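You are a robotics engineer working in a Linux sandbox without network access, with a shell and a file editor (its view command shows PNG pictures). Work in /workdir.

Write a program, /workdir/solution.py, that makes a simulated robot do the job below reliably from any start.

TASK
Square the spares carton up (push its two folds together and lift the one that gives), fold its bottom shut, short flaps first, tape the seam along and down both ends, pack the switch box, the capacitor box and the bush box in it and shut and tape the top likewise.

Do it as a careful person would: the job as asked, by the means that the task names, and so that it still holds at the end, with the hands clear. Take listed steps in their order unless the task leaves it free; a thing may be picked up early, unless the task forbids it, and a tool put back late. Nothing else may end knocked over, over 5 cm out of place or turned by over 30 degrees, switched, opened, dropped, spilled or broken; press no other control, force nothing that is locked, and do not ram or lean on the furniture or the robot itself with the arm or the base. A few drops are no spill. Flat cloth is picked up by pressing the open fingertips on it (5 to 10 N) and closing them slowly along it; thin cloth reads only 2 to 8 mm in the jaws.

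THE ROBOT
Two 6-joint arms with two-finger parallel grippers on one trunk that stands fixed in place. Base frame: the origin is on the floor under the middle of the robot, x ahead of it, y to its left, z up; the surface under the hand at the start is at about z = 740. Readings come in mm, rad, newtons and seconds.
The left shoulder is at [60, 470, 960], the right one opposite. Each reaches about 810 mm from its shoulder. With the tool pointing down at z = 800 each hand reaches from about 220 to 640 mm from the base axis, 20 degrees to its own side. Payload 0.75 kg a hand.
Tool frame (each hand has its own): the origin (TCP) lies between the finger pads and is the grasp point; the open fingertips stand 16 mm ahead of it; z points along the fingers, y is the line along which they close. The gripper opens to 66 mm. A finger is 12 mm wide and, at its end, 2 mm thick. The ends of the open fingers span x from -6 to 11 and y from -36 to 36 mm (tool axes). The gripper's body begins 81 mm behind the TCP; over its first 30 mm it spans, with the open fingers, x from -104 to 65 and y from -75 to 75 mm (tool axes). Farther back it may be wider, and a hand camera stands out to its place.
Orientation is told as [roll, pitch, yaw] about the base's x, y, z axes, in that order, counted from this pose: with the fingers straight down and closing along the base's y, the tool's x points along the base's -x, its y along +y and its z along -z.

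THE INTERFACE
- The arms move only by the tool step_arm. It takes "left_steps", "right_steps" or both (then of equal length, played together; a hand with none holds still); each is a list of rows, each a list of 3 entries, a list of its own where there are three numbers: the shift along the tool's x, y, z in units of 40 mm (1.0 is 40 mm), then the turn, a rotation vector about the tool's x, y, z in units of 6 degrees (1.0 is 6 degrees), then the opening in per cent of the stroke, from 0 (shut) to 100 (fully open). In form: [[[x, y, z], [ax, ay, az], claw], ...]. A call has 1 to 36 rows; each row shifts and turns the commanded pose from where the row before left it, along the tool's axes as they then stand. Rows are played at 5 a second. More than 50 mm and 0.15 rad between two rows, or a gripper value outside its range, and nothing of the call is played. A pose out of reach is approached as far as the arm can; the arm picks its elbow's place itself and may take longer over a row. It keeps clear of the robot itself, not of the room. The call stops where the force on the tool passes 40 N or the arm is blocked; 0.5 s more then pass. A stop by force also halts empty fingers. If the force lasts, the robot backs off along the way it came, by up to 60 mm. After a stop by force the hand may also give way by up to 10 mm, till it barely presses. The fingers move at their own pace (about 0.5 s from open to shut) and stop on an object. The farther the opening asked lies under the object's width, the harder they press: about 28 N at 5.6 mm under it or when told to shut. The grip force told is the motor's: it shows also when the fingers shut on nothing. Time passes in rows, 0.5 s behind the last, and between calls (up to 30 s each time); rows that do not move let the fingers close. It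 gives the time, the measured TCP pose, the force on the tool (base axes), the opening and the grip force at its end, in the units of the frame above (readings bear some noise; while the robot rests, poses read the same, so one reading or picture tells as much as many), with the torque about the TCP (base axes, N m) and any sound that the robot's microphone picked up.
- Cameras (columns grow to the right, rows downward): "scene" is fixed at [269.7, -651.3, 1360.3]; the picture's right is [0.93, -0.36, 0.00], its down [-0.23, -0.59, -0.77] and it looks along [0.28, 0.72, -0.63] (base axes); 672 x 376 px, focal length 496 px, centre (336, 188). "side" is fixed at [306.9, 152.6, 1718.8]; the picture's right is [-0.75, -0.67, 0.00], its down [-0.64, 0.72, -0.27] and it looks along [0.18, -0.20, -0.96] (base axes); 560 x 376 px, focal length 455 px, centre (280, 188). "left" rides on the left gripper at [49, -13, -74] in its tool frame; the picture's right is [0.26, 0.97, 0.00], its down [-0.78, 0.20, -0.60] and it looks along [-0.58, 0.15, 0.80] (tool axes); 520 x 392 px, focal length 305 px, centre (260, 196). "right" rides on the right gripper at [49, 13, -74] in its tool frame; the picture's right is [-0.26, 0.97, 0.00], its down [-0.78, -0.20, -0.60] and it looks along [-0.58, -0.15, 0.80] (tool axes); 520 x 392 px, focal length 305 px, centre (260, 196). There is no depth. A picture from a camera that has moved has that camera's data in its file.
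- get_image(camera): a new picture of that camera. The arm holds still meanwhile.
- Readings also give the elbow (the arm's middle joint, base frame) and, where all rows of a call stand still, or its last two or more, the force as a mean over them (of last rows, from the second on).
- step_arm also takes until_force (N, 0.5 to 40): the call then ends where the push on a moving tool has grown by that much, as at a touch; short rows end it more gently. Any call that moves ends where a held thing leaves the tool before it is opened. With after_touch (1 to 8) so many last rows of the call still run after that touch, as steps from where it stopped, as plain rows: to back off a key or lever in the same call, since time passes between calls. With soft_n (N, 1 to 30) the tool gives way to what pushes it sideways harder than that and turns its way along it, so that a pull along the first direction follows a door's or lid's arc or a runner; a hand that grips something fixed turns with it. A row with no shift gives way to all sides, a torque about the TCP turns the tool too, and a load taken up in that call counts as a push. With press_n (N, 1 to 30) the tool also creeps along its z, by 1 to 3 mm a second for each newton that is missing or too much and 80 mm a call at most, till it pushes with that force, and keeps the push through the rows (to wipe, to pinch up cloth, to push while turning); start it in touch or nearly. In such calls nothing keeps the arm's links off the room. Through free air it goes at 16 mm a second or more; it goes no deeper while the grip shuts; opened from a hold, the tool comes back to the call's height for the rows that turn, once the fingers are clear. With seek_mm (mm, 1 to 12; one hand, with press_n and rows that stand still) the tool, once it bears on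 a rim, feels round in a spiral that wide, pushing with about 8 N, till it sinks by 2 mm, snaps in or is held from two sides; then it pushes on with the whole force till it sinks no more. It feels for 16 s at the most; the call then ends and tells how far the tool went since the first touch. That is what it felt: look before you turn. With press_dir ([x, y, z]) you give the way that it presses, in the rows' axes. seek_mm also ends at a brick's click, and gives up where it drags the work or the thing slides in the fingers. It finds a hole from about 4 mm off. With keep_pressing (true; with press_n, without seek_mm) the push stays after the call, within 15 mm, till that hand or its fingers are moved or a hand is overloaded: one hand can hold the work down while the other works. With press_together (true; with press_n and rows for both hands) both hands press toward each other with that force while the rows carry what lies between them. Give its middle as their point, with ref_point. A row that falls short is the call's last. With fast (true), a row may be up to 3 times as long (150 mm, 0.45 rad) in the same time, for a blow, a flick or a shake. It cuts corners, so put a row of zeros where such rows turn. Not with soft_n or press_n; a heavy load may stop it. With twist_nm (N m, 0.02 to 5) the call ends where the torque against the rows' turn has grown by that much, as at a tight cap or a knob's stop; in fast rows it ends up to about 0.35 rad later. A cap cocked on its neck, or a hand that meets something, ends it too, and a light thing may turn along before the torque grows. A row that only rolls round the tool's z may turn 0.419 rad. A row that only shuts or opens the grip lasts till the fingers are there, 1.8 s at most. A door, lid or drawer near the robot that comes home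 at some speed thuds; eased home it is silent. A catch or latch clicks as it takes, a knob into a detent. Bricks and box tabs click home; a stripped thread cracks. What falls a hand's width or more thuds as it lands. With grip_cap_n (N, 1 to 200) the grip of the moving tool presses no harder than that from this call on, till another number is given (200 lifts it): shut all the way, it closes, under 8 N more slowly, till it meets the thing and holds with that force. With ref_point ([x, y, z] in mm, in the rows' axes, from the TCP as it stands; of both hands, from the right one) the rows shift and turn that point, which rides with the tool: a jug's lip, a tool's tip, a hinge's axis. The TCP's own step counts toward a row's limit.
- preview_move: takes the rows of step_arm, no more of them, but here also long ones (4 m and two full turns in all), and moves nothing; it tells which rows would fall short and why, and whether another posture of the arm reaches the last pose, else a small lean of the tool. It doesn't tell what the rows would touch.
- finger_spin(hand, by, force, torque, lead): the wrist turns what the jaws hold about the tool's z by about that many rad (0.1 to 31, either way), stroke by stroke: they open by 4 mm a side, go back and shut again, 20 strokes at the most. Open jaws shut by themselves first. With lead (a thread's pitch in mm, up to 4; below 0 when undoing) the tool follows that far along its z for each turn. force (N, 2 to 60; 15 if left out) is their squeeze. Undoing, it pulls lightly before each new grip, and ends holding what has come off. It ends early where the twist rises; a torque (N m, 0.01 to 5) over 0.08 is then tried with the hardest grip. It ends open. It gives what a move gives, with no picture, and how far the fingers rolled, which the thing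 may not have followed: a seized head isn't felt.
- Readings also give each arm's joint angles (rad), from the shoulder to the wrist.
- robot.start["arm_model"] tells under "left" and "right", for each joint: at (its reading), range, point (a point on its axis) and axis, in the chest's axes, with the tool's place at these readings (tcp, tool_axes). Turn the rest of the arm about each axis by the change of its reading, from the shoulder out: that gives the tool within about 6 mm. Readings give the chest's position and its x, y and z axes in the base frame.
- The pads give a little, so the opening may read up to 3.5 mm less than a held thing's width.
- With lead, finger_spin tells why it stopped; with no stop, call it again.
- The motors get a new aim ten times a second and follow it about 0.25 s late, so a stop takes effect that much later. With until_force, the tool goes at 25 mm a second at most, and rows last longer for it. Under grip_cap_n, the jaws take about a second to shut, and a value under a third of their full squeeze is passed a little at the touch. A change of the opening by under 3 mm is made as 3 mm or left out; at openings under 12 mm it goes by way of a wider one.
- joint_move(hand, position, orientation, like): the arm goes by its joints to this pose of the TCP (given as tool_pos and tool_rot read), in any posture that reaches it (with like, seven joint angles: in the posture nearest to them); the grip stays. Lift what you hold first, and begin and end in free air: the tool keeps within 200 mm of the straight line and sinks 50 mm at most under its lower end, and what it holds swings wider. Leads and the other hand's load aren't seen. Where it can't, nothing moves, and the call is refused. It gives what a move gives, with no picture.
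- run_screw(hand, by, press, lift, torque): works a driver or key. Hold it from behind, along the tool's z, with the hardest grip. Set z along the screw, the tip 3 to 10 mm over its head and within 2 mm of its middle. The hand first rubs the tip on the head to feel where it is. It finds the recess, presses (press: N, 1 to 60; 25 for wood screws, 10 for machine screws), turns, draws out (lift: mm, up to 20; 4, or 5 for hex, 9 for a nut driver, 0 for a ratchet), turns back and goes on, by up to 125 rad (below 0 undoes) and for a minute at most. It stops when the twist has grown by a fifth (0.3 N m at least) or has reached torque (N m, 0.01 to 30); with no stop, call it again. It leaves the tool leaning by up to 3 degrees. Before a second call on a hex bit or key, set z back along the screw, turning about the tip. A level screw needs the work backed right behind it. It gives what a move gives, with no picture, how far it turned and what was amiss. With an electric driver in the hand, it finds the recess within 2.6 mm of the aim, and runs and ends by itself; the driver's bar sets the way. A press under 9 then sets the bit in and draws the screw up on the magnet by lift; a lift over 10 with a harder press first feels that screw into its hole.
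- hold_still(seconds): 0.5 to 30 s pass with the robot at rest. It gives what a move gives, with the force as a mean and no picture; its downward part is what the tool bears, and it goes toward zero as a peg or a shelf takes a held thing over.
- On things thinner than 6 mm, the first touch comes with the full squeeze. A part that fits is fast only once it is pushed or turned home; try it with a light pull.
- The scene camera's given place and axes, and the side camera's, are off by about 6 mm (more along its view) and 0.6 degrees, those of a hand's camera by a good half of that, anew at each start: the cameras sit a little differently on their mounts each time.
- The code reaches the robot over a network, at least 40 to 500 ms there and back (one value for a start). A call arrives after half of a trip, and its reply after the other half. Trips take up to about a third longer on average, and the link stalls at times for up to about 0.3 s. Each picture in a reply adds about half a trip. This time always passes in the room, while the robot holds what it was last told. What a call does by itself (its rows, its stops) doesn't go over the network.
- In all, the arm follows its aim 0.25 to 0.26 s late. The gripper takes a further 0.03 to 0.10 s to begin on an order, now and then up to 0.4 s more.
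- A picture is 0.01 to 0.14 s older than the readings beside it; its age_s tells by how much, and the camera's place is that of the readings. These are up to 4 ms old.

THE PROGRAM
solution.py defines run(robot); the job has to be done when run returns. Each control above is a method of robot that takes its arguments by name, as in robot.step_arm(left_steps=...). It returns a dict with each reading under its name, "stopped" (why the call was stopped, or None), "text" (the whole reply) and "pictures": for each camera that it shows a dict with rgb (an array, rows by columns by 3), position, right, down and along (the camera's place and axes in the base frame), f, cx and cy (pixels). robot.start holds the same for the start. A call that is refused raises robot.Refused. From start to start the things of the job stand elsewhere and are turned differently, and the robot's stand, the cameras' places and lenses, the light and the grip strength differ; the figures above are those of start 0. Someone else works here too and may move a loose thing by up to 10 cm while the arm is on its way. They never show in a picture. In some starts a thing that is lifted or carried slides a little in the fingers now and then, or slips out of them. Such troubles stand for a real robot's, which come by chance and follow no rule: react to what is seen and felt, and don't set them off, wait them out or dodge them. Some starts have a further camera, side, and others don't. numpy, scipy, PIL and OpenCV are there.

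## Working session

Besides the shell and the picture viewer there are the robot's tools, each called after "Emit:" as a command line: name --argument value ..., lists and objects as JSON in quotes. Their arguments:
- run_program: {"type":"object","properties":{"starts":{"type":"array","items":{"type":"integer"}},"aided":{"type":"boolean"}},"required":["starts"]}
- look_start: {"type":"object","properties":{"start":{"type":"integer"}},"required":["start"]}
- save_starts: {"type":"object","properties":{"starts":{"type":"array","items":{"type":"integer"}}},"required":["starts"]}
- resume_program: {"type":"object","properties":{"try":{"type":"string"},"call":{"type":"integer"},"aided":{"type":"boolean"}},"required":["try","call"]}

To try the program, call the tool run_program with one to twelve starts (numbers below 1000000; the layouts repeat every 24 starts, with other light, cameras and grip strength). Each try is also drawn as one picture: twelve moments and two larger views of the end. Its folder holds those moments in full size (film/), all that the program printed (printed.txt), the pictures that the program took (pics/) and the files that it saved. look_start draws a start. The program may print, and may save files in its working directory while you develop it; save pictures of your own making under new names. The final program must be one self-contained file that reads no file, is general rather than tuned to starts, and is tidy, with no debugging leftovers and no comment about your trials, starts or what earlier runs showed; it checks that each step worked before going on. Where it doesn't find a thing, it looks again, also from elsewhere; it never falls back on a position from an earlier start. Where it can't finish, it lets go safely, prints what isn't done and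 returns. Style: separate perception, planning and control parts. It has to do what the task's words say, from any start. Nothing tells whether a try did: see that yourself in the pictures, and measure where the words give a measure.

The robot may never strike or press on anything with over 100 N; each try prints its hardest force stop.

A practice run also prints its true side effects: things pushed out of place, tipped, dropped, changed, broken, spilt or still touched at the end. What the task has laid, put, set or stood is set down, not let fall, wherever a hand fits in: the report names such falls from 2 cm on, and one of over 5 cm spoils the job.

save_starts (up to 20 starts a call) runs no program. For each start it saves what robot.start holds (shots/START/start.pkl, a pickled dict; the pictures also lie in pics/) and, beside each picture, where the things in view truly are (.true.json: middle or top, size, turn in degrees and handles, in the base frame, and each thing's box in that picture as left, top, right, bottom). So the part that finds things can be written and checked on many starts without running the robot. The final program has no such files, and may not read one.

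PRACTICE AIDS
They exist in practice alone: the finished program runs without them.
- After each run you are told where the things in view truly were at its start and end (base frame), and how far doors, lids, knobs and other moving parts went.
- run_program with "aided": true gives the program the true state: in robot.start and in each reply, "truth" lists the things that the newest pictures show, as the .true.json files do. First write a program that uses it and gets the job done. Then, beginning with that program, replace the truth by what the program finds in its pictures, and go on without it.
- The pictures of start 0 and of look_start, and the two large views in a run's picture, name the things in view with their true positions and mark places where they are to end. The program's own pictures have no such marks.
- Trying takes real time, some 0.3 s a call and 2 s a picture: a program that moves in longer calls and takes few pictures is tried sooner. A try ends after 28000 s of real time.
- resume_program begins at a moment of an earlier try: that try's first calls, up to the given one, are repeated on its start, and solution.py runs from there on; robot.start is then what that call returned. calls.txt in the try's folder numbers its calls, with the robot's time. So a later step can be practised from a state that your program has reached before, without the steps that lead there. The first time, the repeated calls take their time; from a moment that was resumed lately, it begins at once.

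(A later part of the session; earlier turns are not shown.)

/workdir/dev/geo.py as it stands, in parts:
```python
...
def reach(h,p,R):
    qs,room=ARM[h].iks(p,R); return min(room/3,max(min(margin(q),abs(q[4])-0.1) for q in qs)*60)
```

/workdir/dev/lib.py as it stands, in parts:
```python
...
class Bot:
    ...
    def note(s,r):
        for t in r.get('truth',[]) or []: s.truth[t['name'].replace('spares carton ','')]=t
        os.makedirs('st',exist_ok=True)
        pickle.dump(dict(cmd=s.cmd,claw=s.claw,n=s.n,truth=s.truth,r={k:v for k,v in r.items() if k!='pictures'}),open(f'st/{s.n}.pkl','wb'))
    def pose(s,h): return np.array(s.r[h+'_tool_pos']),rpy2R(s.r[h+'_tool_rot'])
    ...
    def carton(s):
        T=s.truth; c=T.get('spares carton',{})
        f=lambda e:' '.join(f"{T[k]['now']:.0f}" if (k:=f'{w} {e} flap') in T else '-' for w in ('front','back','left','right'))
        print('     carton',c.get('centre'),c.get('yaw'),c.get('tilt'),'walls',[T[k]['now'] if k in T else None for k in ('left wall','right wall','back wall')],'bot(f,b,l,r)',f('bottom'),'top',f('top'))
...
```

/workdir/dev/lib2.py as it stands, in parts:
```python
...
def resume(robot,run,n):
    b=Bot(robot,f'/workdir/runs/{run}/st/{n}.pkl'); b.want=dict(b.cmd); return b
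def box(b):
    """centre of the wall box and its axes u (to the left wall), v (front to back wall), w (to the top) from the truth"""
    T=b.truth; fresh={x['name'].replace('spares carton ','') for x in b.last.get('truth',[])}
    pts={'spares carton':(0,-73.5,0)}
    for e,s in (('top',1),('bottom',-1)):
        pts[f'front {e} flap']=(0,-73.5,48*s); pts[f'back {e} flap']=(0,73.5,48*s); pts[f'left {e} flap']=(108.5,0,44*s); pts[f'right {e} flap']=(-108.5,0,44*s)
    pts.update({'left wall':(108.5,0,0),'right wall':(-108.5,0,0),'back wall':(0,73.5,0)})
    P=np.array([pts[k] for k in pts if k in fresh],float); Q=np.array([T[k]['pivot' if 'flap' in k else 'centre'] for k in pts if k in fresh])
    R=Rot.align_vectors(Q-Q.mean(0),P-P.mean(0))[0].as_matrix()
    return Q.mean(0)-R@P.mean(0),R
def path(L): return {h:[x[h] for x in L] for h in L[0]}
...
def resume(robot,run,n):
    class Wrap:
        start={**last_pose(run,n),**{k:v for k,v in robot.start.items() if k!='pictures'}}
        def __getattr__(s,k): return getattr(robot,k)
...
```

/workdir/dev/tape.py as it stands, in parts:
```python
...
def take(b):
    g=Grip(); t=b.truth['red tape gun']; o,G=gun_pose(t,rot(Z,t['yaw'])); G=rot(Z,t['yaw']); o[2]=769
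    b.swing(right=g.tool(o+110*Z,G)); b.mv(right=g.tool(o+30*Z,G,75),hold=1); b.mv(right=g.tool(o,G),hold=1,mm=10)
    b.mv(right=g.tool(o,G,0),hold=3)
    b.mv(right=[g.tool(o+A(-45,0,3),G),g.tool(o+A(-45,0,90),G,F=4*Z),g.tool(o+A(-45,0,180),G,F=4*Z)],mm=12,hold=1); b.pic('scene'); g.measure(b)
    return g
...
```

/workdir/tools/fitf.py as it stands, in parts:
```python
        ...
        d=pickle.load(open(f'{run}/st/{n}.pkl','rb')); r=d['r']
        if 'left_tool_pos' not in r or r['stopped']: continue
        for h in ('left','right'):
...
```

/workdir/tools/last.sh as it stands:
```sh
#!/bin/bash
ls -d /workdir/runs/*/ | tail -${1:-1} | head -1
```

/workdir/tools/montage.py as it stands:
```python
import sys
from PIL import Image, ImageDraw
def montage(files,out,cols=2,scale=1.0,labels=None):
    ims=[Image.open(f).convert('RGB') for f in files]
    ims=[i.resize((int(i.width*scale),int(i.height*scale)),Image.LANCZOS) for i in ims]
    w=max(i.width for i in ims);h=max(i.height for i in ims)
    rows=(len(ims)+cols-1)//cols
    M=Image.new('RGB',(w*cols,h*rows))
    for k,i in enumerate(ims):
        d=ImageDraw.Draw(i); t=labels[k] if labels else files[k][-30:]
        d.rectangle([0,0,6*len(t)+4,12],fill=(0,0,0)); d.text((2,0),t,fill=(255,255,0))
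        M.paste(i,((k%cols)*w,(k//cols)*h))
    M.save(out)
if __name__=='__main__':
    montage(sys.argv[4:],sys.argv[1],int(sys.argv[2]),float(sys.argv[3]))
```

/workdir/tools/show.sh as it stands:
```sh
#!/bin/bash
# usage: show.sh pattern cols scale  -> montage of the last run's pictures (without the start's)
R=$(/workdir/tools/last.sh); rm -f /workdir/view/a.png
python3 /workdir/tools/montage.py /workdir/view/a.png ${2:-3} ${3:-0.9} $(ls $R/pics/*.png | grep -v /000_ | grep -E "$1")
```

```bash
cd /workdir; mkdir -p src; cat > src/p1_base.py <<'E'
import re
from collections import namedtuple

import cv2
import numpy as np
from scipy import ndimage
from scipy.optimize import least_squares
from scipy.spatial.transform import Rotation

# ---------------------------------------------------------------------------
# Geometry. Millimetres, degrees (joints in radians) and newtons; base frame.
# ---------------------------------------------------------------------------

X, Y, Z = np.eye(3)
SIDES = (("left", 1), ("right", -1))


class Trouble(Exception):
    """A step cannot be carried through."""


def vec(*values):
    return np.array(values, float)


def unit(v):
    return v / np.linalg.norm(v)


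def sin(degrees):
    return np.sin(np.radians(degrees))


def cos(degrees):
    return np.cos(np.radians(degrees))


def wrap(degrees, period=360):
    return (degrees + period / 2) % period - period / 2


def from_rotvec(v):
    return Rotation.from_rotvec(v).as_matrix()


def rotvec(R):
    return Rotation.from_matrix(R).as_rotvec()


def turn(axis, degrees):
    return from_rotvec(unit(axis) * np.radians(degrees))


def angle_between(R1, R2):
    return np.degrees(np.linalg.norm(rotvec(R1.T @ R2)))


def axes(z, x=None, y=None):
    """Axes (as columns) with the given z, and x or y as near as can be to the given one."""
    z = unit(z)
    x = np.cross(y, z) if x is None else x - z * (z @ x)
    return np.column_stack([unit(x), np.cross(z, unit(x)), z])
E
cat > src/p2_control.py <<'E'


# ---------------------------------------------------------------------------
# Control: arm model and motion of the two hands.
# ---------------------------------------------------------------------------

Goal = namedtuple("Goal", "p R gap push", defaults=(None, np.zeros(3)))
Goal.__doc__ = "A TCP pose, the opening in mm (None keeps it) and the force the hand exerts there."

FINGERTIP = vec(0, 0, 16)
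FULL_GAP = 66.0


class Arm:
    """Kinematics of one arm, and how far its soft joints give."""

    LIMITS = np.array([[-3.054, 3.054], [-1.815, 1.222], [0.035, 3.107],
                       [-3.054, 3.054], [-1.833, 2.199], [-3.054, 3.054]])
    UPPER, FORE, HAND = vec(59.55, 0, 300), 300.0, 199.7
    STIFFNESS = vec(85, 254, 259, 51, 330, 50)
    FRICTION = vec(4.0, 10.5, 7.0, 3.0, 2.0, 4.0) / 1000
    SAG = vec(0, 2.7, -1.0, 0, 2.0, 0) / 1000

    def __init__(self, side):
        self.shoulder = vec(60, 470 * side, 960)
        self.sense = -side

    def chain(self, q):
        """TCP position, tool axes, and a point and the direction of each joint's axis."""
        def about_z(a):
            c, s = np.cos(a), self.sense * np.sin(a)
            return np.array([[c, -s, 0], [s, c, 0], [0, 0, 1]])

        def about_y(a):
            c, s = np.cos(a), np.sin(a)
            return np.array([[c, 0, s], [0, 1, 0], [-s, 0, c]])

        base = about_z(q[0])
        fore = base @ about_y(q[1] + q[2])
        rolled = fore @ about_z(q[3])
        tool = rolled @ about_y(q[4]) @ about_z(q[5])
        elbow = self.shoulder + base @ about_y(q[1]) @ self.UPPER
        wrist = elbow + self.FORE * fore[:, 2]
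        points = np.array([self.shoulder, self.shoulder, elbow, wrist, wrist, wrist])
        directions = np.array([self.sense * Z, base[:, 1], base[:, 1], self.sense * fore[:, 2],
                               rolled[:, 1], self.sense * tool[:, 2]])
        return wrist + self.HAND * tool[:, 2], tool, points, directions

    def pose(self, q):
        return self.chain(q)[:2]

    def postures(self, p, R):
        """Both wrist postures for a pose."""
        w = p - self.HAND * R[:, 2] - self.shoulder
        upper, offset = np.linalg.norm(self.UPPER), np.arctan2(self.UPPER[0], self.UPPER[2])
        bend = np.arccos(np.clip((w @ w - upper ** 2 - self.FORE ** 2) / (2 * upper * self.FORE), -1, 1))
        lift = (np.arctan2(np.hypot(w[0], w[1]), w[2]) - offset
                - np.arctan2(self.FORE * np.sin(bend), upper + self.FORE * np.cos(bend)))
        q = vec(self.sense * np.arctan2(w[1], w[0]), lift, bend + offset, 0, 0, 0)
        M = self.pose(q)[1].T @ R
        return [np.r_[q[:3], self.sense * np.arctan2(k * M[1, 2], k * M[0, 2]),
                      k * np.arccos(np.clip(M[2, 2], -1, 1)),
                      self.sense * np.arctan2(k * M[2, 1], -k * M[2, 0])] for k in (1, -1)]

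    def follow(self, start, p, R):
        """Joint angles near `start` for a pose; damped, so a straight wrist is passed smoothly."""
        q, damping = start, 40.0
        for _ in range(4):
            at, tool, points, directions = self.chain(q)
            J = np.vstack([np.cross(directions, at - points).T, 100 * directions.T])
            error = np.r_[p - at, 100 * rotvec(R @ tool.T)]
            step = np.linalg.solve(J.T @ J + damping * np.eye(6), J.T @ error - damping * (q - start))
            q = np.clip(q + step * min(1, 0.4 / (np.abs(step).max() + 1e-9)),
                        self.LIMITS[:, 0] + 0.03, self.LIMITS[:, 1] - 0.03)
            q[2] = max(q[2], 0.4)
        return q

    def room(self, q):
        """Distance in radians from the joint limits and from the stretched elbow."""
        return min((q - self.LIMITS[:, 0]).min(), (self.LIMITS[:, 1] - q).min(), q[2] - 0.4)

    def give(self, q, push):
        """By how much the joints yield to gravity and to a push exerted at the TCP."""
        p, tool, points, directions = self.chain(q)
        torque = -np.cross(directions, p - points) @ push
        for weight, where, joints in ((3.87, p - 100 * tool[:, 2], 6), (2.7, points[3], 3), (7.5, points[2], 2)):
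            torque[:joints] -= weight * np.cross(directions, where - points)[:joints, 2]
        return torque / 1000 / self.STIFFNESS + self.SAG


class Hand:
    """What one hand was last told and what it last read."""

    def __init__(self, name, side, reading):
        self.name, self.side, self.arm = name, side, Arm(side)
        self.read(reading)
        self.q, self.push, self.drag = self.joints, np.zeros(3), np.zeros(6)
        self.gap = FULL_GAP
        self.aim = (self.arm.pose(self.q - self.arm.give(self.q, self.push))[0], np.diag([-1.0, 1, -1]))

    def read(self, reading):
        def value(key):
            return np.array(reading[f"{self.name}_{key}"], float)

        self.p = value("tool_pos")
        self.R = Rotation.from_euler("xyz", value("tool_rot")).as_matrix() @ np.diag([-1.0, 1, -1])
        self.joints = value("joint angles")[[0, 1, 3, 4, 5, 6]]
        self.force, self.opening = value("contact_force"), float(value("opening"))

    def halt(self):
        """After a stop the robot takes the measured pose as its command."""
        self.aim, self.q, self.push = (self.p, self.R), self.joints, np.zeros(3)

    @property
    def goal(self):
        return Goal(*self.arm.pose(self.q), self.gap, self.push)

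    @property
    def tip(self):
        return self.p + self.R @ FINGERTIP

    def row(self, q, gap, push):
        """The row that brings the arm to q, leading it by its sag and friction."""
        self.drag = np.clip(self.drag + (q - self.q) / 0.006, -1, 1)
        p, R = self.arm.pose(q - self.arm.give(q, push) + self.drag * self.arm.FRICTION)
        shift, spin = self.aim[1].T @ (p - self.aim[0]), rotvec(self.aim[1].T @ R)
        shift *= min(1, 49 / (np.linalg.norm(shift) + 1e-9))
        spin *= min(1, 0.148 / (np.linalg.norm(spin) + 1e-9))
        self.aim = (self.aim[0] + self.aim[1] @ shift, self.aim[1] @ from_rotvec(spin))
        self.q, self.gap, self.push = q, gap, push
        return [(shift / 40).tolist(), (np.degrees(spin) / 6).tolist(), float(np.clip(100 * gap / FULL_GAP, 0, 100))]


def blend(a, b, k):
    return Goal(a.p + (b.p - a.p) * k, a.R @ from_rotvec(rotvec(a.R.T @ b.R) * k),
                a.gap if b.gap is None else b.gap, a.push + (b.push - a.push) * k)


def rows_between(a, b, step, spin):
    return max(np.linalg.norm(b.p - a.p) / step, angle_between(a.R, b.R) / spin,
               np.linalg.norm(b.push - a.push) / 5, 1)


def as_paths(paths):
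    """Lists of goals of one length, by hand; a shorter one waits at its end."""
    paths = {name: goals if isinstance(goals, list) else [goals] for name, goals in paths.items()}
    length = max(len(goals) for goals in paths.values())
    return {name: goals + goals[-1:] * (length - len(goals)) for name, goals in paths.items()}


class Control:
    """Moves the hands along paths of goals and takes pictures."""

    def __init__(self, robot):
        self.robot = robot
        self.hands = {name: Hand(name, side, robot.start) for name, side in SIDES}
        self.left, self.right = self.hands["left"], self.hands["right"]
        self.cameras = list(robot.start["pictures"])

    def call(self, control, **arguments):
        reply = getattr(self.robot, control)(**arguments)
        if "left_tool_pos" in reply:
            for hand in self.hands.values():
                hand.read(reply)
        return reply

    def picture(self, camera):
        return self.call("get_image", camera=camera)["pictures"][camera]

    def wait(self, seconds):
        self.call("hold_still", seconds=seconds)

    def move(self, paths, step=25, spin=6, rest=1, **options):
        """Straight lines through the goals, at most `step` mm and `spin` degrees a row."""
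        paths = as_paths(paths)
        last = {name: self.hands[name].goal for name in paths}
        plan = {name: [(self.hands[name].q,)] for name in paths}
        for goals in zip(*paths.values()):
            count = int(np.ceil(max(rows_between(last[name], goal, step, spin)
                                    for name, goal in zip(paths, goals)) - 0.01))
            for name, goal in zip(paths, goals):
                for i in range(1, count + 1):
                    g = blend(last[name], goal, i / count)
                    plan[name].append((self.hands[name].arm.follow(plan[name][-1][0], g.p, g.R), g.gap, g.push))
                last[name] = g
        return self.play({name: states[1:] for name, states in plan.items()}, rest, **options)

    def swing(self, paths, step=40, spin=7.5):
        """Through joint space to the first goal of each path, in the posture that suits the whole path."""
        paths = as_paths(paths)
        ends = {name: self.posture(self.hands[name], goals) for name, goals in paths.items()}
        count = 1
        for name, end in ends.items():
            hand = self.hands[name]
            poses = [Goal(*hand.arm.pose(hand.q + (end - hand.q) * k)) for k in np.linspace(0, 1, 41)]
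            count = max(count, np.abs(end - hand.q).max() / 0.2,
                        *(40 * np.linalg.norm(b.p - a.p) / step for a, b in zip(poses, poses[1:])),
                        *(40 * angle_between(a.R, b.R) / spin for a, b in zip(poses, poses[1:])))
        shares = np.linspace(0, 1, int(np.ceil(count)) + 1)[1:]
        plan = {}
        for name, end in ends.items():
            hand, goal = self.hands[name], paths[name][0]
            gap = hand.gap if goal.gap is None else goal.gap
            plan[name] = [(hand.q + (end - hand.q) * k, gap, goal.push) for k in shares]
        return self.play(plan, 1)

    @staticmethod
    def posture(hand, goals):
        def merit(start):
            q, room = start, min(hand.arm.room(start), 0.2)
            for a, b in zip(goals, goals[1:]):
                count = int(rows_between(a, b, 40, 8)) + 1
                for i in range(1, count + 1):
                    q = hand.arm.follow(q, *blend(a, b, i / count)[:2])
                    room = min(room, hand.arm.room(q))
            return room - 0.01 * np.abs(start - hand.q).sum()

        return max(hand.arm.postures(*goals[0][:2]), key=merit)

    def play(self, plan, rest, **options):
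        """Sends joint states as rows; returns why the robot stopped, or None."""
        plan = {name: states + states[-1:] * rest for name, states in plan.items()}
        done, total, shortfalls = 0, len(next(iter(plan.values()))), 0
        while done < total:
            steps, told = {}, {}
            for name, states in plan.items():
                hand = self.hands[name]
                steps[name + "_steps"], told[name] = [], []
                for state in states[done:done + 36]:
                    steps[name + "_steps"].append(hand.row(*state))
                    told[name].append((hand.aim, hand.q, hand.push))
            reply = self.call("step_arm", **steps, **options)
            if reply["stopped"]:
                for name in plan:
                    self.hands[name].halt()
                return reply["stopped"]
            short = re.search(r"out of reach[^\n]*?row (\d+)", reply["text"])
            played = int(short.group(1)) if short else 36
            if short:
                shortfalls += 1
                for name in plan:
                    hand = self.hands[name]
                    hand.aim, hand.q, hand.push = told[name][played - 1]
                if shortfalls > 5:
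                    raise Trouble("a pose is out of the arm's reach")
            done += played
        return None
E
cat > dev/dbg.py <<'E'
"""development wrapper: loads src/p*.py, logs, keeps the truth and the state for resuming"""
import glob,os,pickle,builtins,time
for _f in sorted(glob.glob('/workdir/src/p*.py')): exec(compile(open(_f).read(),_f,'exec'),globals())
np.set_printoptions(precision=1,suppress=True,linewidth=220)
DRY=os.getcwd().startswith('/tmp/dry')
def print(*a):
    with open('log.txt','a') as f: builtins.print(*a,file=f)
def I(v): return '['+' '.join(str(int(round(x))) for x in v)+']'
def load(run,n):
    while not os.path.exists(f:=f'/workdir/runs/{run}/st/{n}.pkl'): n-=1
    d=pickle.load(open(f,'rb'))
    while 'left_tool_pos' not in d['r']:
        n-=1
        if os.path.exists(f:=f'/workdir/runs/{run}/st/{n}.pkl'): d['r']={**pickle.load(open(f,'rb'))['r'],**d['r']}
    return d
_Control=Control
class Control(_Control):
    def __init__(s,robot,run=None,n=0):
        s.truth={}; s.n=n; s.fresh=set(); s.quiet=False; s.keep={}
        if run:
            d=load(run,n); s.truth=d['truth']; s.robot=robot; s.cameras=['scene','side','left','right']; s.keep=d.get('keep',{})
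            s.hands={h:Hand(h,sg,d['r']) for h,sg in SIDES}; s.left,s.right=s.hands['left'],s.hands['right']; s.r=d['r']
            for h,hand in s.hands.items():
                if 'hands' in d: hand.__dict__.update(d['hands'][h])
                else: hand.aim=d['cmd'][h]; hand.gap=d['claw'][h]*0.66
            s.note(d['r'])
        else:
            super().__init__(robot); s.note(robot.start)
    def note(s,r):
        if 'left_tool_pos' in r: s.r={k:v for k,v in r.items() if k!='pictures'}
        if r.get('truth') is not None:
            s.fresh=set()
            for t in r['truth']: k=t['name'].replace('spares carton ',''); s.truth[k]=t; s.fresh.add(k)
        s.save()
    def save(s):
        os.makedirs('st',exist_ok=True)
        pickle.dump(dict(truth=s.truth,r=s.r,keep=s.keep,hands={h:{k:v for k,v in x.__dict__.items() if k!='arm'} for h,x in s.hands.items()}),open(f'st/{s.n}.pkl','wb'))
    def call(s,control,**k):
        r=super().call(control,**k); s.n+=1; s.note(r)
        if m:=re.search(r'[^\n]*(out of reach|fell short|falls short)[^\n]*',r.get('text','')): print('   SHORT',m.group(0))
        if r.get('stopped'): print('   STOPPED',r['stopped'])
        if m:=re.search(r'[^\n]*(sound|heard)[^\n]*',r.get('text','')): print('   SOUND',m.group(0))
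        return r
    def move(s,paths,*a,**k):
        s.wanted={h:g[-1] for h,g in as_paths(paths).items()}; return super().move(paths,*a,**k)
    def swing(s,paths,*a,**k):
        s.wanted={h:g[0] for h,g in as_paths(paths).items()}; return super().swing(paths,*a,**k)
    def play(s,plan,rest,**k):
        for h,st in plan.items():
            arm=s.hands[h].arm; p,R=arm.pose(st[-1][0]); w=s.wanted[h]; room=min(arm.room(x[0]) for x in st)
            if np.linalg.norm(p-w.p)>2 or angle_between(R,w.R)>2.5 or room<0.04: print('   UNREACH',s.n+1,h,I(w.p),I(p-w.p),round(angle_between(R,w.R),1),'room',round(room,2),st[-1][0])
        r=super().play(plan,rest,**k); s.save(); s.show(plan); return r
    def show(s,hs=()):
        t=f"#{s.n} {s.r['t']:.0f}s"
        for h in hs:
            x=s.hands[h]; t+=f" |{h[0]} {I(x.p)} e{I(x.p-s.wanted[h].p)} F{I(x.force)}"+(f" o{x.opening:.0f}" if x.gap<1.5<x.opening else '')
        T=s.truth; f=lambda e:' '.join(f"{T[k]['now']:.0f}" if (k:=f'{w} {e} flap') in s.fresh else '-' for w in ('front','back','left','right'))
        w=[180-T[k]['now'] if k=='back wall' else T[k]['now'] for k in ('left wall','right wall','back wall') if k in s.fresh]
        b=box(s)
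        if b: c,C=b; t+=f" || {I(c)} y{np.degrees(np.arctan2(-C[0,0],C[1,0])):.0f} w{I(C[:,2]*100)}"
        print(t,f"a{w[0] if w else -1:.0f} B[{f('bottom')}] T[{f('top')}]")
    def pic(s,*cams):
        for c in cams: p=s.picture(c)
        return p
def box(b):
    """centre of the wall box and its axes: to the left wall, to the back wall, to the top"""
    T=b.truth; pts={'spares carton':(0,-73.5,0)}
    for e,s in (('top',1),('bottom',-1)):
        pts[f'front {e} flap']=(0,-73.5,48*s); pts[f'back {e} flap']=(0,73.5,48*s); pts[f'left {e} flap']=(108.5,0,44*s); pts[f'right {e} flap']=(-108.5,0,44*s)
    pts.update({'left wall':(108.5,0,0),'right wall':(-108.5,0,0),'back wall':(0,73.5,0)})
    ks=[k for k in pts if k in b.fresh]
    if len(ks)<3: return None
    P=np.array([pts[k] for k in ks],float); Q=np.array([T[k]['pivot' if 'flap' in k else 'centre'] for k in ks])
    if np.linalg.matrix_rank(P-P.mean(0),1)<2: return None
    R=Rotation.align_vectors(Q-Q.mean(0),P-P.mean(0))[0].as_matrix()
    return Q.mean(0)-R@P.mean(0),R
def true_gun(b,G0):
    if 'red tape gun' not in b.fresh: return None
    t=b.truth['red tape gun']; c=np.array(t['centre']); d=np.array(t['handles'][0])-c
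    def f(v):
        G=from_rotvec(v)@G0
        return np.r_[G@vec(-93,-17,0.3)-d,1.5*(np.degrees(np.arccos(np.clip(G[2,2],-1,1)))-t['tilt'])*(t['tilt']>5),3*v]
    G=from_rotvec(least_squares(f,np.zeros(3)+1e-3).x)@G0
    return c+G@vec(141,-50.5,0),G
E
cat > tools/dry.py <<'E'
"""dry run of solution.py with a perfect fake robot: dry.py run call"""
import sys,os,re,builtins
os.makedirs('/tmp/dry',exist_ok=True); os.chdir('/tmp/dry'); open('log.txt','w').close()
sys.path[:0]=['/workdir/dev','/workdir']
from dbg import *
class Fake:
    Refused=ValueError
    def __init__(s):
        if sys.argv[1].isdigit():
            import json
            s.start=pickle.load(open(f'/workdir/shots/{sys.argv[1]}/start.pkl','rb')); T={}
            for f in glob.glob(f'/workdir/shots/{sys.argv[1]}/pics/*.true.json'): T.update({t['name']:t for t in json.load(open(f))['things']})
            s.start['truth']=list(T.values()); c=Control(s)
        else: c=Control(None,sys.argv[1],int(sys.argv[2])); s.start=c.r
        s.r=dict(c.r); s.r['truth']=list(c.truth.values()); s.aim={h:x.aim for h,x in c.hands.items()}; s.q={h:x.joints for h,x in c.hands.items()}; s.arm={h:x.arm for h,x in c.hands.items()}
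    def get_image(s,camera): return dict(pictures={camera:None},truth=s.r['truth'])
    def hold_still(s,seconds): s.r=dict(s.r,t=s.r['t']+seconds); return s.r
    def step_arm(s,**k):
        r=dict(s.r,text='',stopped=None)
        for h in ('left','right'):
            if h+'_steps' not in k: continue
            p,R=s.aim[h]; q=s.q[h]; arm=s.arm[h]; n=len(k[h+'_steps'])
            for t,w,c in k[h+'_steps']:
                p=p+R@np.array(t)*40; R=R@from_rotvec(np.radians(np.array(w)*6)); q1=min(arm.postures(p,R),key=lambda x:np.abs(x-q).sum())
                if np.abs(q1-q).max()>0.5 and abs(q1[4])>0.05: print('   JUMP',h,q,q1)
                q=q1
            s.aim[h]=(p,R); s.q[h]=q; q=q+arm.give(q,np.zeros(3)); p,R=arm.pose(q)
            r[h+'_tool_pos']=p; r[h+'_tool_rot']=Rotation.from_matrix(R@np.diag([-1.,1,-1])).as_euler('xyz'); r[h+'_joint angles']=np.insert(q,2,0); r[h+'_opening']=c*0.66
        r['t']+=0.2*n+0.8; s.r=r; return r
import solution; f=Fake(); solution.run(f)
for l in open('log.txt'):
    if re.search('UNREACH|JUMP|^Q',l): builtins.print('\n'+l.rstrip()[:200])
    elif l[0]=='#': builtins.print(l.split()[0],end=' ')
builtins.print('took',round(f.r['t']-f.start['t']))
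E
cat > dev/exp.py <<'E'
from dbg import *
def tip(p,R,gap=None,push=np.zeros(3)): return Goal(p-R@FINGERTIP,R,gap,push)
def both(L): return {h:[x[h] for x in L] for h in L[0]}
def frame(b,fake=None):
    b.pic('side','scene'); c,C=box(b); b.show(); u=unit(C[:,0]*vec(1,1,0))
    if DRY and fake: u=turn(Z,fake[2])@Y; c=vec(fake[0],fake[1],c[2])
    return c+48*Z,u,np.cross(u,Z)
def att(u,v,lu,lv,psi): return axes(-Z-u*np.tan(np.radians(lu))-v*np.tan(np.radians(lv)),x=u*cos(psi)+v*sin(psi))
def own(s,t): return axes(vec(0,-s*sin(t),-cos(t)),x=s*Y)
def turnbox(b,fr,c1,yaw1,F=6,t=35):
    top,u,v=fr; y0=np.degrees(np.arctan2(-u[0],u[1])); c1=vec(c1[0],c1[1],top[2])
    def P(k,gap,F=0,h=-25):
        uu=turn(Z,y0+(yaw1-y0)*k)@Y; c=top+(c1-top)*k
        return {n:tip(c+s*uu*(111+gap)+h*Z,own(s,t),0,-s*uu*F) for n,s in SIDES}
    b.swing(P(0,30,h=80)); b.move(P(0,25)); b.move(P(0,0,F),8)
    b.move(both([P(k,0,F) for k in np.linspace(0,1,9)]),10)
    b.move(both([P(1,25),P(1,35,h=90)]),15)
BETA=56; TG=axes(vec(cos(BETA),0,-sin(BETA)),y=Y); tg=vec(-203,33.5,-10)
def guntool(b,o,G,gap=None,F=np.zeros(3)): return Goal(o+G@b.keep.get('tg',tg),G@TG,gap,F)
def gunsee(b,fr=None,update=False):
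    if DRY: return
    p,R=b.right.p,b.right.R; G0=R@TG.T; x=true_gun(b,G0)
    if not x: return print('     gun unseen')
    o,G=x; t=G0.T@(p-o)
    print('     gun',I(o),'dG',I(np.degrees(rotvec(G0.T@G))),'tcp in gun',I(G.T@(p-o)),'eff',I(t),*(['roller uvh',I(np.array([fr[1],fr[2],Z])@(o-fr[0]))] if fr else []))
    if update: b.keep['tg']=t; b.save()
def use(d,phi):
    gx=-d*sin(phi)-Z*cos(phi); gy=-d*cos(phi)+Z*sin(phi); return np.column_stack([gx,gy,np.cross(gx,gy)])
def take(b):
    t=b.truth['red tape gun']; G=turn(Z,t['yaw']); o=np.array(t['centre'])+G@vec(141,-50.5,0); o[2]=769; b.keep['home']=(o,G)
    b.swing({'right':[guntool(b,o+110*Z,G,50),guntool(b,o,G)]}); b.move({'right':guntool(b,o+30*Z,G)}); b.move({'right':guntool(b,o,G)},10)
    b.move({'right':guntool(b,o,G,0)},rest=3)
    b.move({'right':[guntool(b,o+vec(-45,0,3),G),guntool(b,o+vec(-45,0,90),G,F=4*Z),guntool(b,o+vec(-45,0,180),G,F=4*Z)]},12); b.pic('scene'); gunsee(b)
def roller(b,fr,a,h,phi,Fu=0,Fz=0):
    top,u,v=fr; return guntool(b,top+a*u+h*Z,use(u,phi),0,Fu*u+(Fz+4)*Z)
def hold(fr,a,h,F=0,lean=35):
    top,u,v=fr; return tip(top+a*u+h*Z,att(u,v,lean,0,0),66,-F*Z)
E
cat > solution.py <<'E'
import sys; sys.path.insert(0,'/workdir/dev')
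from exp import *
def run(robot):
    b=Control(robot,'037_start22',138)
    turnbox(b,frame(b),(415,-80),55); fr=frame(b,(415,-80,55))
    take(b)
    b.swing({'left':hold(fr,70,75)})
    b.swing({'right':[roller(b,fr,-180,70,0),roller(b,fr,-160,-45,0)]},step=25,spin=5); b.move({'right':roller(b,fr,-160,-45,0)},18); b.pic('scene','side'); gunsee(b,fr,True)
    b.move({'left':[hold(fr,70,35),hold(fr,70,15,8),hold(fr,70,2,16)]},8); frame(b)
    if DRY:
        for g in [roller(b,fr,-122,-45,0),roller(b,fr,-122,13,0),roller(b,fr,20,13,0),roller(b,fr,110,13,45),roller(b,fr,122,-45,50),roller(b,fr,130,-45,25)]: b.move({'right':g}); print('Q',b.right.q,I(b.right.arm.chain(b.right.q)[2][3]))
E
python3 tools/dry.py 037_start22 138 | cut -c1-160
```

```text
#140 #141 #142 #143 #144 #145 #147 #148 
   JUMP right [ 0.2  0.1  2.5  1.9 -0.1 -1.8] [ 0.3  0.2  2.4  1.5 -0.1 -1.3]

   JUMP right [ 0.3  0.2  2.4  1.5 -0.1 -1.3] [ 0.3  0.3  2.5  0.8 -0.2 -0.6]
#149 #150 #151 #152 #154 #156 #157 #160 #162 #163 
Q [ 0.4  0.3  1.5 -2.4 -0.6 -1. ] [453 -297 1182]
#164 
Q [ 0.4  0.2  1.3 -2.5 -0.8 -0.8] [453 -297 1239]
#165 
Q [ 0.7  0.1  1.6 -2.8 -0.6 -0.4] [337 -215 1240]

   UNREACH 166 right [232 60 1092] [-207 -3 26] 68.3 room 0.03 [ 1.6  0.2  1.1 -3.  -1.2  0.4]
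#166 
Q [ 1.6  0.2  1.1 -3.  -1.2  0.4] [50 -43 1289]

   UNREACH 167 right [211 75 1023] [-237 -29 30] 73.8 room 0.03 [ 1.7  0.3  1.2 -3.  -1.2  0.4]
#167 
Q [ 1.7  0.3  1.2 -3.  -1.2  0.4] [5 -22 1238]

   UNREACH 168 right [269 35 1065] [-147 21 17] 56.2 room 0.03 [ 1.4  0.1  1.5 -3.  -0.8  0.6]
#168 
Q [ 1.4  0.1  1.5 -3.  -0.8  0.6] [120 -72 1236]
took 69
```

```bash
cd /workdir; sed -i 's/q, damping = start, 40.0/q, damping = start, 100.0/' src/p2_control.py; python3 - <<'E'
s=open('dev/exp.py').read()
i=s.index("    b.swing({'right':[guntool(b,o+110*Z"); j=s.index("def roller")
s=s[:i]+'''    def pitched(g,up,deg,F=0): return Goal(g.p+up*Z,turn(G[:,1],deg)@g.R,g.gap,F*Z)
    g=guntool(b,o,G,50); S=[pitched(g,110,28),pitched(g,30,8),g]
    b.swing({'right':S}); b.move({'right':S[1]}); b.move({'right':g},10)
    b.move({'right':guntool(b,o,G,0)},rest=3); g=guntool(b,o+vec(-45,0,0),G,0)
    b.move({'right':[pitched(g,4,0,2),pitched(g,50,3,4),pitched(g,220,35,4)]},14); b.pic('scene'); gunsee(b)
'''+s[j:]
open('dev/exp.py','w').write(s)
s=open('solution.py').read()
s=s.replace("[roller(b,fr,-180,70,0),roller(b,fr,-160,-45,0)],step","XX").replace("[roller(b,fr,-180,70,0),roller(b,fr,-160,-45,0)]}","[roller(b,fr,-180,70,0),roller(b,fr,-160,-45,0),roller(b,fr,20,13,0),roller(b,fr,110,13,45),roller(b,fr,122,-45,50)]}")
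s=s.replace("    b.swing({'right':[roller","    q0=b.right.q\n    b.swing({'right':[roller").replace("step=25,spin=5); ","step=25,spin=5)\n    for k in np.linspace(0,1,7): p,R=b.right.arm.pose(q0+k*(b.right.q-q0)); print('Q',I(p),I(p-R@TG.T@tg))\n    ")
open('solution.py','w').write(s)
E
python3 tools/dry.py 037_start22 138 | cut -c1-160
```

```text
#140 #141 #142 #143 #144 #145 #147 #148 
   UNREACH 149 right [411 -404 789] [0 0 0] 2.7 room 0.71 [ 0.2  0.3  2.4 -0.3  0.1  0.4]
#149 #150 #151 
   JUMP right [ 0.2 -0.   2.6  0.6  0.  -0.5] [ 0.2 -0.1  2.5  0.   0.3  0.1]
#152 #154 #155 
Q [366 -404 979] [540 -429 871]

Q [419 -367 1006] [582 -443 905]

Q [467 -330 1036] [598 -442 924]

Q [510 -293 1070] [598 -416 930]

Q [546 -258 1107] [589 -360 933]

Q [575 -225 1145] [577 -279 947]

Q [596 -194 1185] [562 -183 982]
#156 #159 #161 #162 
Q [0.4 0.3 1.5 0.8 0.7 2.1] [453 -297 1182]
#163 
Q [0.4 0.2 1.3 0.7 0.8 2.3] [453 -297 1239]
#164 
Q [0.7 0.1 1.6 0.3 0.6 2.7] [338 -216 1239]

   UNREACH 165 right [232 60 1092] [1 -1 0] 44.2 room 0.03 [ 1.5  0.3  1.5 -1.2  1.   3. ]

   JUMP right [ 1.   0.   1.6 -0.3  0.5  3.1] [ 1.1  0.   1.6 -0.5  0.5 -3.1]

   JUMP right [ 1.4  0.1  1.5 -1.   0.8 -3.1] [ 1.5  0.2  1.5 -1.1  0.9  3.1]
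#165 
Q [ 1.5  0.3  1.5 -1.2  1.   3. ] [75 -32 1173]

   UNREACH 166 right [211 75 1023] [0 0 1] 54.2 room 0.03 [ 1.6  0.4  1.5 -1.3  1.   3. ]
#166 
Q [ 1.6  0.4  1.5 -1.3  1.   3. ] [47 -12 1099]

   UNREACH 167 right [269 35 1065] [0 0 0] 51.4 room 0.03 [ 1.4  0.2  1.6 -1.   0.7  3. ]
#167 
Q [ 1.4  0.2  1.6 -1.   0.7  3. ] [138 -74 1169]
took 61
```

```bash
cd /workdir; cat > /tmp/o.py <<'E'
import sys,os; os.chdir('/tmp/dry'); sys.path.insert(0,'/workdir/dev')
from exp import *
from builtins import print
arm=Arm(-1)
def stroke(c,yaw,h,flip=False,p0=0,p1=50):
    u=turn(Z,yaw)@Y; top=vec(c[0],c[1],h); T=TG@np.diag([-1,-1,1]) if flip else TG
    L=[(-150,-45,p0),(-122,-45,p0),(-122,13,p0),(-60,13,p0),(0,13,p0+5),(50,13,25),(110,13,p1),(122,-45,p1),(132,-45,22),(170,0,22)]
    return [(top+a*u+hh*Z+use(u,ph)@tg,use(u,ph)@T) for a,hh,ph in L]
def ev(P):
    best=(-9,None)
    for k in (0,1):
        Q=np.array([arm.postures(*p)[k] for p in P]); Q=np.unwrap(Q,axis=0)
        m=min(min(arm.room(q) for q in Q),np.abs(Q[:,4]).min()-0.1)
        W=np.array([p-199.7*R[:,2] for p,R in P])
        if m>best[0]: best=(m,k,W[:,0].min())
    return best
for flip in (0,1):
  for h in (912,836):
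    print('flip',flip,'h',h)
    for c in [(380,0),(380,-80),(430,0),(430,-80),(430,-150),(480,-80)]:
        print(c,' '.join(f"{y}:{e[0]:.2f}/{e[1]}/{e[2]:.0f}" for y in range(0,360,10) if (e:=ev(stroke(c,y,h,flip)))[0]>-0.05))
E
python3 /tmp/o.py
```

```text
flip 0 h 912
(380, 0) 
(380, -80) 
(430, 0) 
(430, -80) 
(430, -150) 
(480, -80) 
flip 0 h 836
(380, 0) 
(380, -80) 
(430, 0) 
(430, -80) 
(430, -150) 
(480, -80) 
flip 1 h 912
(380, 0) 50:0.16/0/18 60:0.49/0/6 70:0.40/0/6 80:0.05/0/17
(380, -80) 40:0.27/0/41 50:0.41/0/18 60:0.46/0/6 70:0.34/0/6 80:0.16/0/17 90:0.09/0/38
(430, 0) 50:0.17/0/68 60:0.47/0/56
(430, -80) 40:0.33/0/91 50:0.45/0/68 60:0.43/0/56 70:0.24/0/56
(430, -150) 30:0.26/0/125 40:0.41/0/91 50:0.45/0/68 60:0.36/0/56 70:0.18/0/56 80:0.17/0/67
(480, -80) 40:0.35/0/141 50:0.50/0/118 60:0.35/0/106
flip 1 h 836
(380, 0) 50:0.17/0/18 60:0.24/0/6 70:0.25/0/6 80:0.08/0/17
(380, -80) 40:0.07/0/41 50:0.18/0/18 60:0.23/0/6 70:0.15/0/6 80:0.03/0/17
(430, 0) 50:0.26/0/68 60:0.31/0/56 70:0.19/0/56
(430, -80) 40:0.15/0/91 50:0.21/0/68 60:0.26/0/56 70:0.08/0/56
(430, -150) 20:-0.05/0/167 30:0.07/0/125 40:0.17/0/91 50:0.22/0/68 60:0.16/0/56 70:0.03/0/56 90:0.17/1/88
(480, -80) 40:0.23/0/141 50:0.27/0/118 60:0.19/0/106 70:0.01/0/106
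```

```bash
cd /workdir
sed -i 's/TG=axes(vec(cos(BETA),0,-sin(BETA)),y=Y); tg=vec(-203,33.5,-10)/TG=axes(vec(cos(BETA),0,-sin(BETA)),y=-Y); tg=vec(-187,33.5,-10)/' dev/exp.py
sed -i "s/print('Q',I(p),I(p-R@TG.T@tg))/print('Q',I(p),I(p-R@TG.T@tg),I(100*(R@TG.T)[:,2]))/; s/    take(b)/    take(b); print('Q',b.right.q)/" solution.py; python3 tools/dry.py 037_start22 138 | cut -c1-160 | grep .
```

```text
#140 #141 #142 #143 #144 #145 #147 #148 #149 
   UNREACH 150 right [427 -403 759] [0 0 0] 13.3 room 0.03 [ 0.2  0.4  2.4  0.3 -0.3 -3. ]
#150 
   UNREACH 151 right [427 -403 759] [0 0 0] 14.4 room 0.03 [ 0.2  0.4  2.4  0.3 -0.3 -3. ]
#151 
   UNREACH 152 right [382 -403 979] [0 0 0] 0.1 room 0.03 [ 0.2 -0.1  1.9  0.   1.3 -3. ]
   JUMP right [ 0.2  0.   2.5 -2.1  0.  -0.7] [ 0.2 -0.   2.5 -0.2  0.1 -2.7]
#152 
Q [ 0.2 -0.1  1.9  0.   1.3 -3. ]
#154 #155 
Q [382 -403 979] [543 -429 880] [57 3 82]
Q [430 -367 1002] [580 -438 909] [45 -28 84]
Q [474 -329 1029] [594 -433 925] [27 -57 78]
Q [513 -293 1060] [594 -406 930] [4 -78 63]
Q [547 -258 1094] [585 -352 933] [-19 -89 42]
Q [575 -225 1131] [574 -275 947] [-40 -90 19]
Q [596 -194 1169] [562 -183 982] [-57 -82 0]
#156 #159 #161 #162 
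Q [ 0.4  0.3  1.5  0.8  0.6 -1.1] [453 -297 1166]
#163 
Q [ 0.4  0.2  1.4  0.7  0.7 -0.9] [453 -297 1223]
#164 
Q [ 0.7  0.1  1.6  0.4  0.5 -0.5] [338 -216 1223]
#165 
Q [ 1.5  0.3  1.5 -1.2  1.   0.7] [82 -37 1160]
#166 
Q [ 1.6  0.4  1.6 -1.4  1.   0.9] [56 -18 1085]
#167 
Q [ 1.4  0.2  1.7 -1.1  0.7  0.9] [140 -78 1151]
took 59
```

```bash
cd /workdir; python3 - <<'E'
s=open('dev/exp.py').read()
s=s.replace("S=[pitched(g,110,28),pitched(g,30,8),g]","S=[pitched(g,75,-8),pitched(g,30,0),g]").replace("pitched(g,50,3,4),pitched(g,220,35,4)]","pitched(g,60,-3,4)]")
open('dev/exp.py','w').write(s)
E
python3 tools/dry.py 037_start22 138 | cut -c1-160 | grep .
```

```text
#140 #141 #142 #143 #144 #145 #147 #148 #149 #150 #151 #152 
Q [ 0.3  0.1  2.6 -2.6  0.3 -0.3]
#154 #156 
Q [382 -404 819] [570 -427 839] [-6 -1 100]
Q [484 -414 881] [632 -524 929] [-33 -14 93]
Q [546 -427 935] [626 -598 959] [-54 -20 82]
Q [579 -417 970] [595 -602 930] [-66 -27 70]
Q [599 -367 1004] [577 -515 887] [-71 -41 57]
Q [610 -283 1064] [576 -358 892] [-70 -63 35]
Q [596 -194 1169] [562 -183 982] [-57 -82 0]
#157 #160 #162 #163 
Q [ 0.4  0.3  1.5  0.8  0.6 -1.1] [453 -297 1166]
#164 
Q [ 0.4  0.2  1.4  0.7  0.7 -0.9] [453 -297 1223]
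#165 
Q [ 0.7  0.1  1.6  0.4  0.5 -0.5] [338 -216 1223]
#166 
Q [ 1.5  0.3  1.5 -1.2  1.   0.7] [82 -37 1160]
#167 
Q [ 1.6  0.4  1.6 -1.4  1.   0.9] [56 -18 1085]
#168 
Q [ 1.4  0.2  1.7 -1.1  0.7  0.9] [140 -78 1151]
took 60
```

Emit:
resume_program --try "037_start22" --call 138 --aided true

```text
start 22: the program ran to its end; ended at 497 s after 24 calls; force stops 0; side effects: work shorts was pushed out of place; spares carton back bottom is still touched; spares carton front bottom is still touched; tape gun is still touched; picture: runs/038_start22/film.png
truly, at the start (base frame, mm): spares carton middle [452.0, 30.0, 742.0], turned -90.0 degrees; switch box middle [537.0, 285.0, 762.0], turned -87.0 degrees; spares carton inside top [410.0, 30.0, 818.0], turned -90.0 degrees; capacitor box middle [367.0, 285.0, 761.0], turned -93.0 degrees; bush box middle [452.0, 285.0, 759.0], turned -90.0 degrees; spares tray middle [452.0, 285.0, 746.0], turned -90.0 degrees; spares carton back bottom flap middle [366.0, -120.0, 751.0], turned to 0.0 degrees (shut 90.0, open 0.0); spares carton front bottom flap middle [366.0, 30.0, 742.0], turned to 0.0 degrees (shut 90.0, open 0.0); spares carton left bottom flap middle [370.0, 65.0, 748.0], turned to 0.0 degrees (shut 90.0, open 0.0); spares carton back wall middle [452.0, -120.0, 751.0], turned to 178.0 degrees (shut 90.0, open 0.0); spares carton left wall middle [452.0, 65.0, 748.0], turned to 2.0 degrees (shut 90.0, open 0.0); spares carton back top flap middle [539.0, -120.0, 751.0], turned to 0.0 degrees (shut 90.0, open 0.0); spares carton front top flap middle [539.0, 30.0, 742.0], turned to 0.0 degrees (shut 90.0, open 0.0); spares carton left top flap middle [535.0, 65.0, 748.0], turned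 to 0.0 degrees (shut 90.0, open 0.0); leaflet middle [742.0, -45.0, 873.0], turned -90.0 degrees; red tape gun middle [472.0, -375.0, 769.0], turned 0.0 degrees
truly, at the end (base frame, mm): switch box middle [537.0, 285.0, 762.0], turned -87.0 degrees; spares carton inside top [389.0, -108.0, 906.0], turned -34.0 degrees; capacitor box middle [367.0, 285.0, 761.0], turned -93.0 degrees; bush box middle [452.0, 285.0, 759.0], turned -90.0 degrees; spares carton left bottom flap middle [330.0, -70.0, 908.0], turned to 90.0 degrees (shut 90.0, open 0.0); red tape gun middle [569.0, -215.0, 1005.0], turned 58.0 degrees; spares carton left wall middle [300.0, -47.0, 864.0], turned to 87.4 degrees (shut 90.0, open 0.0); spares carton front bottom flap middle [367.0, -140.0, 912.0], turned to 89.2 degrees (shut 90.0, open 0.0); spares carton back bottom flap middle [416.0, -80.0, 912.0], turned to 90.3 degrees (shut 90.0, open 0.0); spares carton back wall middle [438.0, -49.0, 864.0], turned to 92.6 degrees (shut 90.0, open 0.0); spares carton left top flap middle [299.0, -46.0, 781.0], turned to -0.2 degrees (shut 90.0, open 0.0); spares carton right bottom flap middle [453.0, -151.0, 908.0], turned to 90.0 degrees (shut 90.0, open 0.0); spares carton right wall middle [484.0, -173.0, 864.0], turned to 87.4 degrees (shut 90.0, open 0.0); spares carton back top flap middle [438.0, -48.0, 778.0], turned to -0.5 degrees (shut 90.0, open 0.0); spares carton right top flap middle [484.0, -173.0, 781.0], turned to 0.1 degrees (shut 90.0, open 0.0); blue work shorts middle [665.0, -278.0, 770.0], its own corners (two of the hem, then the upper outer ends) [[545.0, -114.0, 812.0], [644.0, -154.0, 856.0], [878.0, -377.0, 752.0], [881.0, -380.0, 745.0]], the middle of its top edge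 [736.0, -515.0, 743.0], 31% lying open
truly, parts that move: spares carton back bottom flap turns from 90 (shut) to 0 (open) degrees: 0 at the start, 0 to 90.3 on the way, 90.3 at the end; spares carton front bottom flap turns from 90 (shut) to 0 (open) degrees: 0 at the start, 0 to 90.3 on the way, 89.2 at the end; spares carton left bottom flap turns from 90 (shut) to 0 (open) degrees: 0 at the start, 0 to 90.1 on the way, 90 at the end; spares carton back wall turns from 90 (shut) to 0 (open) degrees: 178 at the start, 89.7 to 178 on the way, 92.6 at the end; spares carton left wall turns from 90 (shut) to 0 (open) degrees: 2 at the start, 2 to 90.3 on the way, 87.4 at the end; spares carton back top flap turns from 90 (shut) to 0 (open) degrees: 0 at the start, -0.5 to 2.3 on the way, -0.5 at the end; spares carton front top flap turns from 90 (shut) to 0 (open) degrees: 0 at the start, 0 to 4.7 on the way, 4.7 at the end; spares carton left top flap turns from 90 (shut) to 0 (open) degrees: 0 at the start, -0.2 to 0 on the way, -0.2 at the end
```

```bash
cd /workdir; grep -v ^Q $(tools/last.sh)/log.txt; tools/show.sh 'scene|side' 4 0.7
```

```text
#140 445s || [386 -30 864] y4 w[1 0 -100] a90 B[53 53 88 88] T[- 0 -0 -]
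#141 452s |l [375 118 1004] e[-1 -1 -1] F[3 -2 0] |r [394 -180 1004] e[-2 0 -1] F[1 1 -1] || [386 -30 864] y4 w[1 0 -100] a90 B[53 53 88 88] T[- 0 -0 -]
#142 454s |l [377 115 899] e[1 0 -1] F[0 1 2] |r [395 -177 900] e[-1 -2 0] F[0 0 0] || [386 -30 864] y4 w[1 0 -100] a90 B[53 53 88 88] T[- 0 -0 -]
#143 456s |l [380 95 896] e[2 5 -4] F[-5 13 0] |r [395 -156 897] e[1 -6 -3] F[-2 -12 -1] || [386 -32 864] y4 w[1 0 -100] a90 B[53 53 87 87] T[- 0 -0 -]
#144 460s |l [320 -6 896] e[-5 1 -4] F[-11 11 -1] |r [514 -164 901] e[8 -11 1] F[4 -7 0] || [394 -112 865] y54 w[1 1 -100] a87 B[52 52 89 89] T[- 0 -0 -]
#145 463s |l [296 13 1013] e[0 0 -2] F[1 1 -2] |r [533 -171 1014] e[-2 2 -1] F[-1 0 -2] || [392 -109 864] y55 w[0 0 -100] a87 B[52 52 89 89] T[- 0 -0 -]
#147 463s || [392 -109 864] y55 w[0 0 -100] a87 B[52 52 89 89] T[4 0 -0 0]
#148 471s |r [424 -403 834] e[-3 0 0] F[2 1 -2] || [392 -109 864] y55 w[0 0 -100] a87 B[52 52 89 89] T[4 - -0 0]
#149 472s |r [424 -404 789] e[-3 0 0] F[-3 0 1] || [392 -109 864] y55 w[0 0 -100] a87 B[52 52 89 89] T[4 - -0 0]
#150 474s |r [424 -404 760] e[-3 0 0] F[-2 0 3] || [392 -109 864] y55 w[0 0 -100] a87 B[52 52 89 89] T[4 - -0 0]
#151 475s |r [425 -404 759] e[-2 -1 0] F[-1 1 2] o22 || [392 -109 864] y55 w[0 0 -100] a87 B[52 52 89 89] T[4 - -0 0]
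#152 478s |r [378 -404 818] e[-3 -1 -1] F[4 1 -7] o22 || [392 -109 864] y55 w[0 0 -100] a87 B[52 52 89 89] T[4 - -0 0]
     gun [571 -418 802] dG [-5 13 3] tcp in gun [-191 32 -15] eff [-191 24 24]
#154 480s |l [328 -64 1000] e[0 0 0] F[-2 5 0] || [392 -109 864] y55 w[0 0 -100] a87 B[52 52 89 89] T[4 - -0 0]
#156 490s |r [573 -229 1163] e[0 -5 -6] F[-5 -3 -9] o22 || [392 -109 864] y55 w[0 0 -100] a87 B[52 52 89 89] T[4 0 -0 -]
#157 492s |r [555 -214 1052] e[-1 -1 -2] F[2 1 -3] o22 || [392 -109 864] y55 w[0 0 -100] a87 B[52 52 89 89] T[4 0 -0 -]
     gun [550 -153 870] dG [3 15 -1] tcp in gun [-188 37 -4] eff [-181 38 48] roller uvh [-155 55 -42]
#160 496s |l [326 -66 927] e[-2 -3 0] F[-1 0 20] || [391 -110 864] y55 w[0 0 -100] a87 B[89 90 90 90] T[5 -0 -0 -]
#162 496s || [393 -110 864] y55 w[1 1 -100] a87 B[89 90 90 90] T[- -0 -0 0]
```

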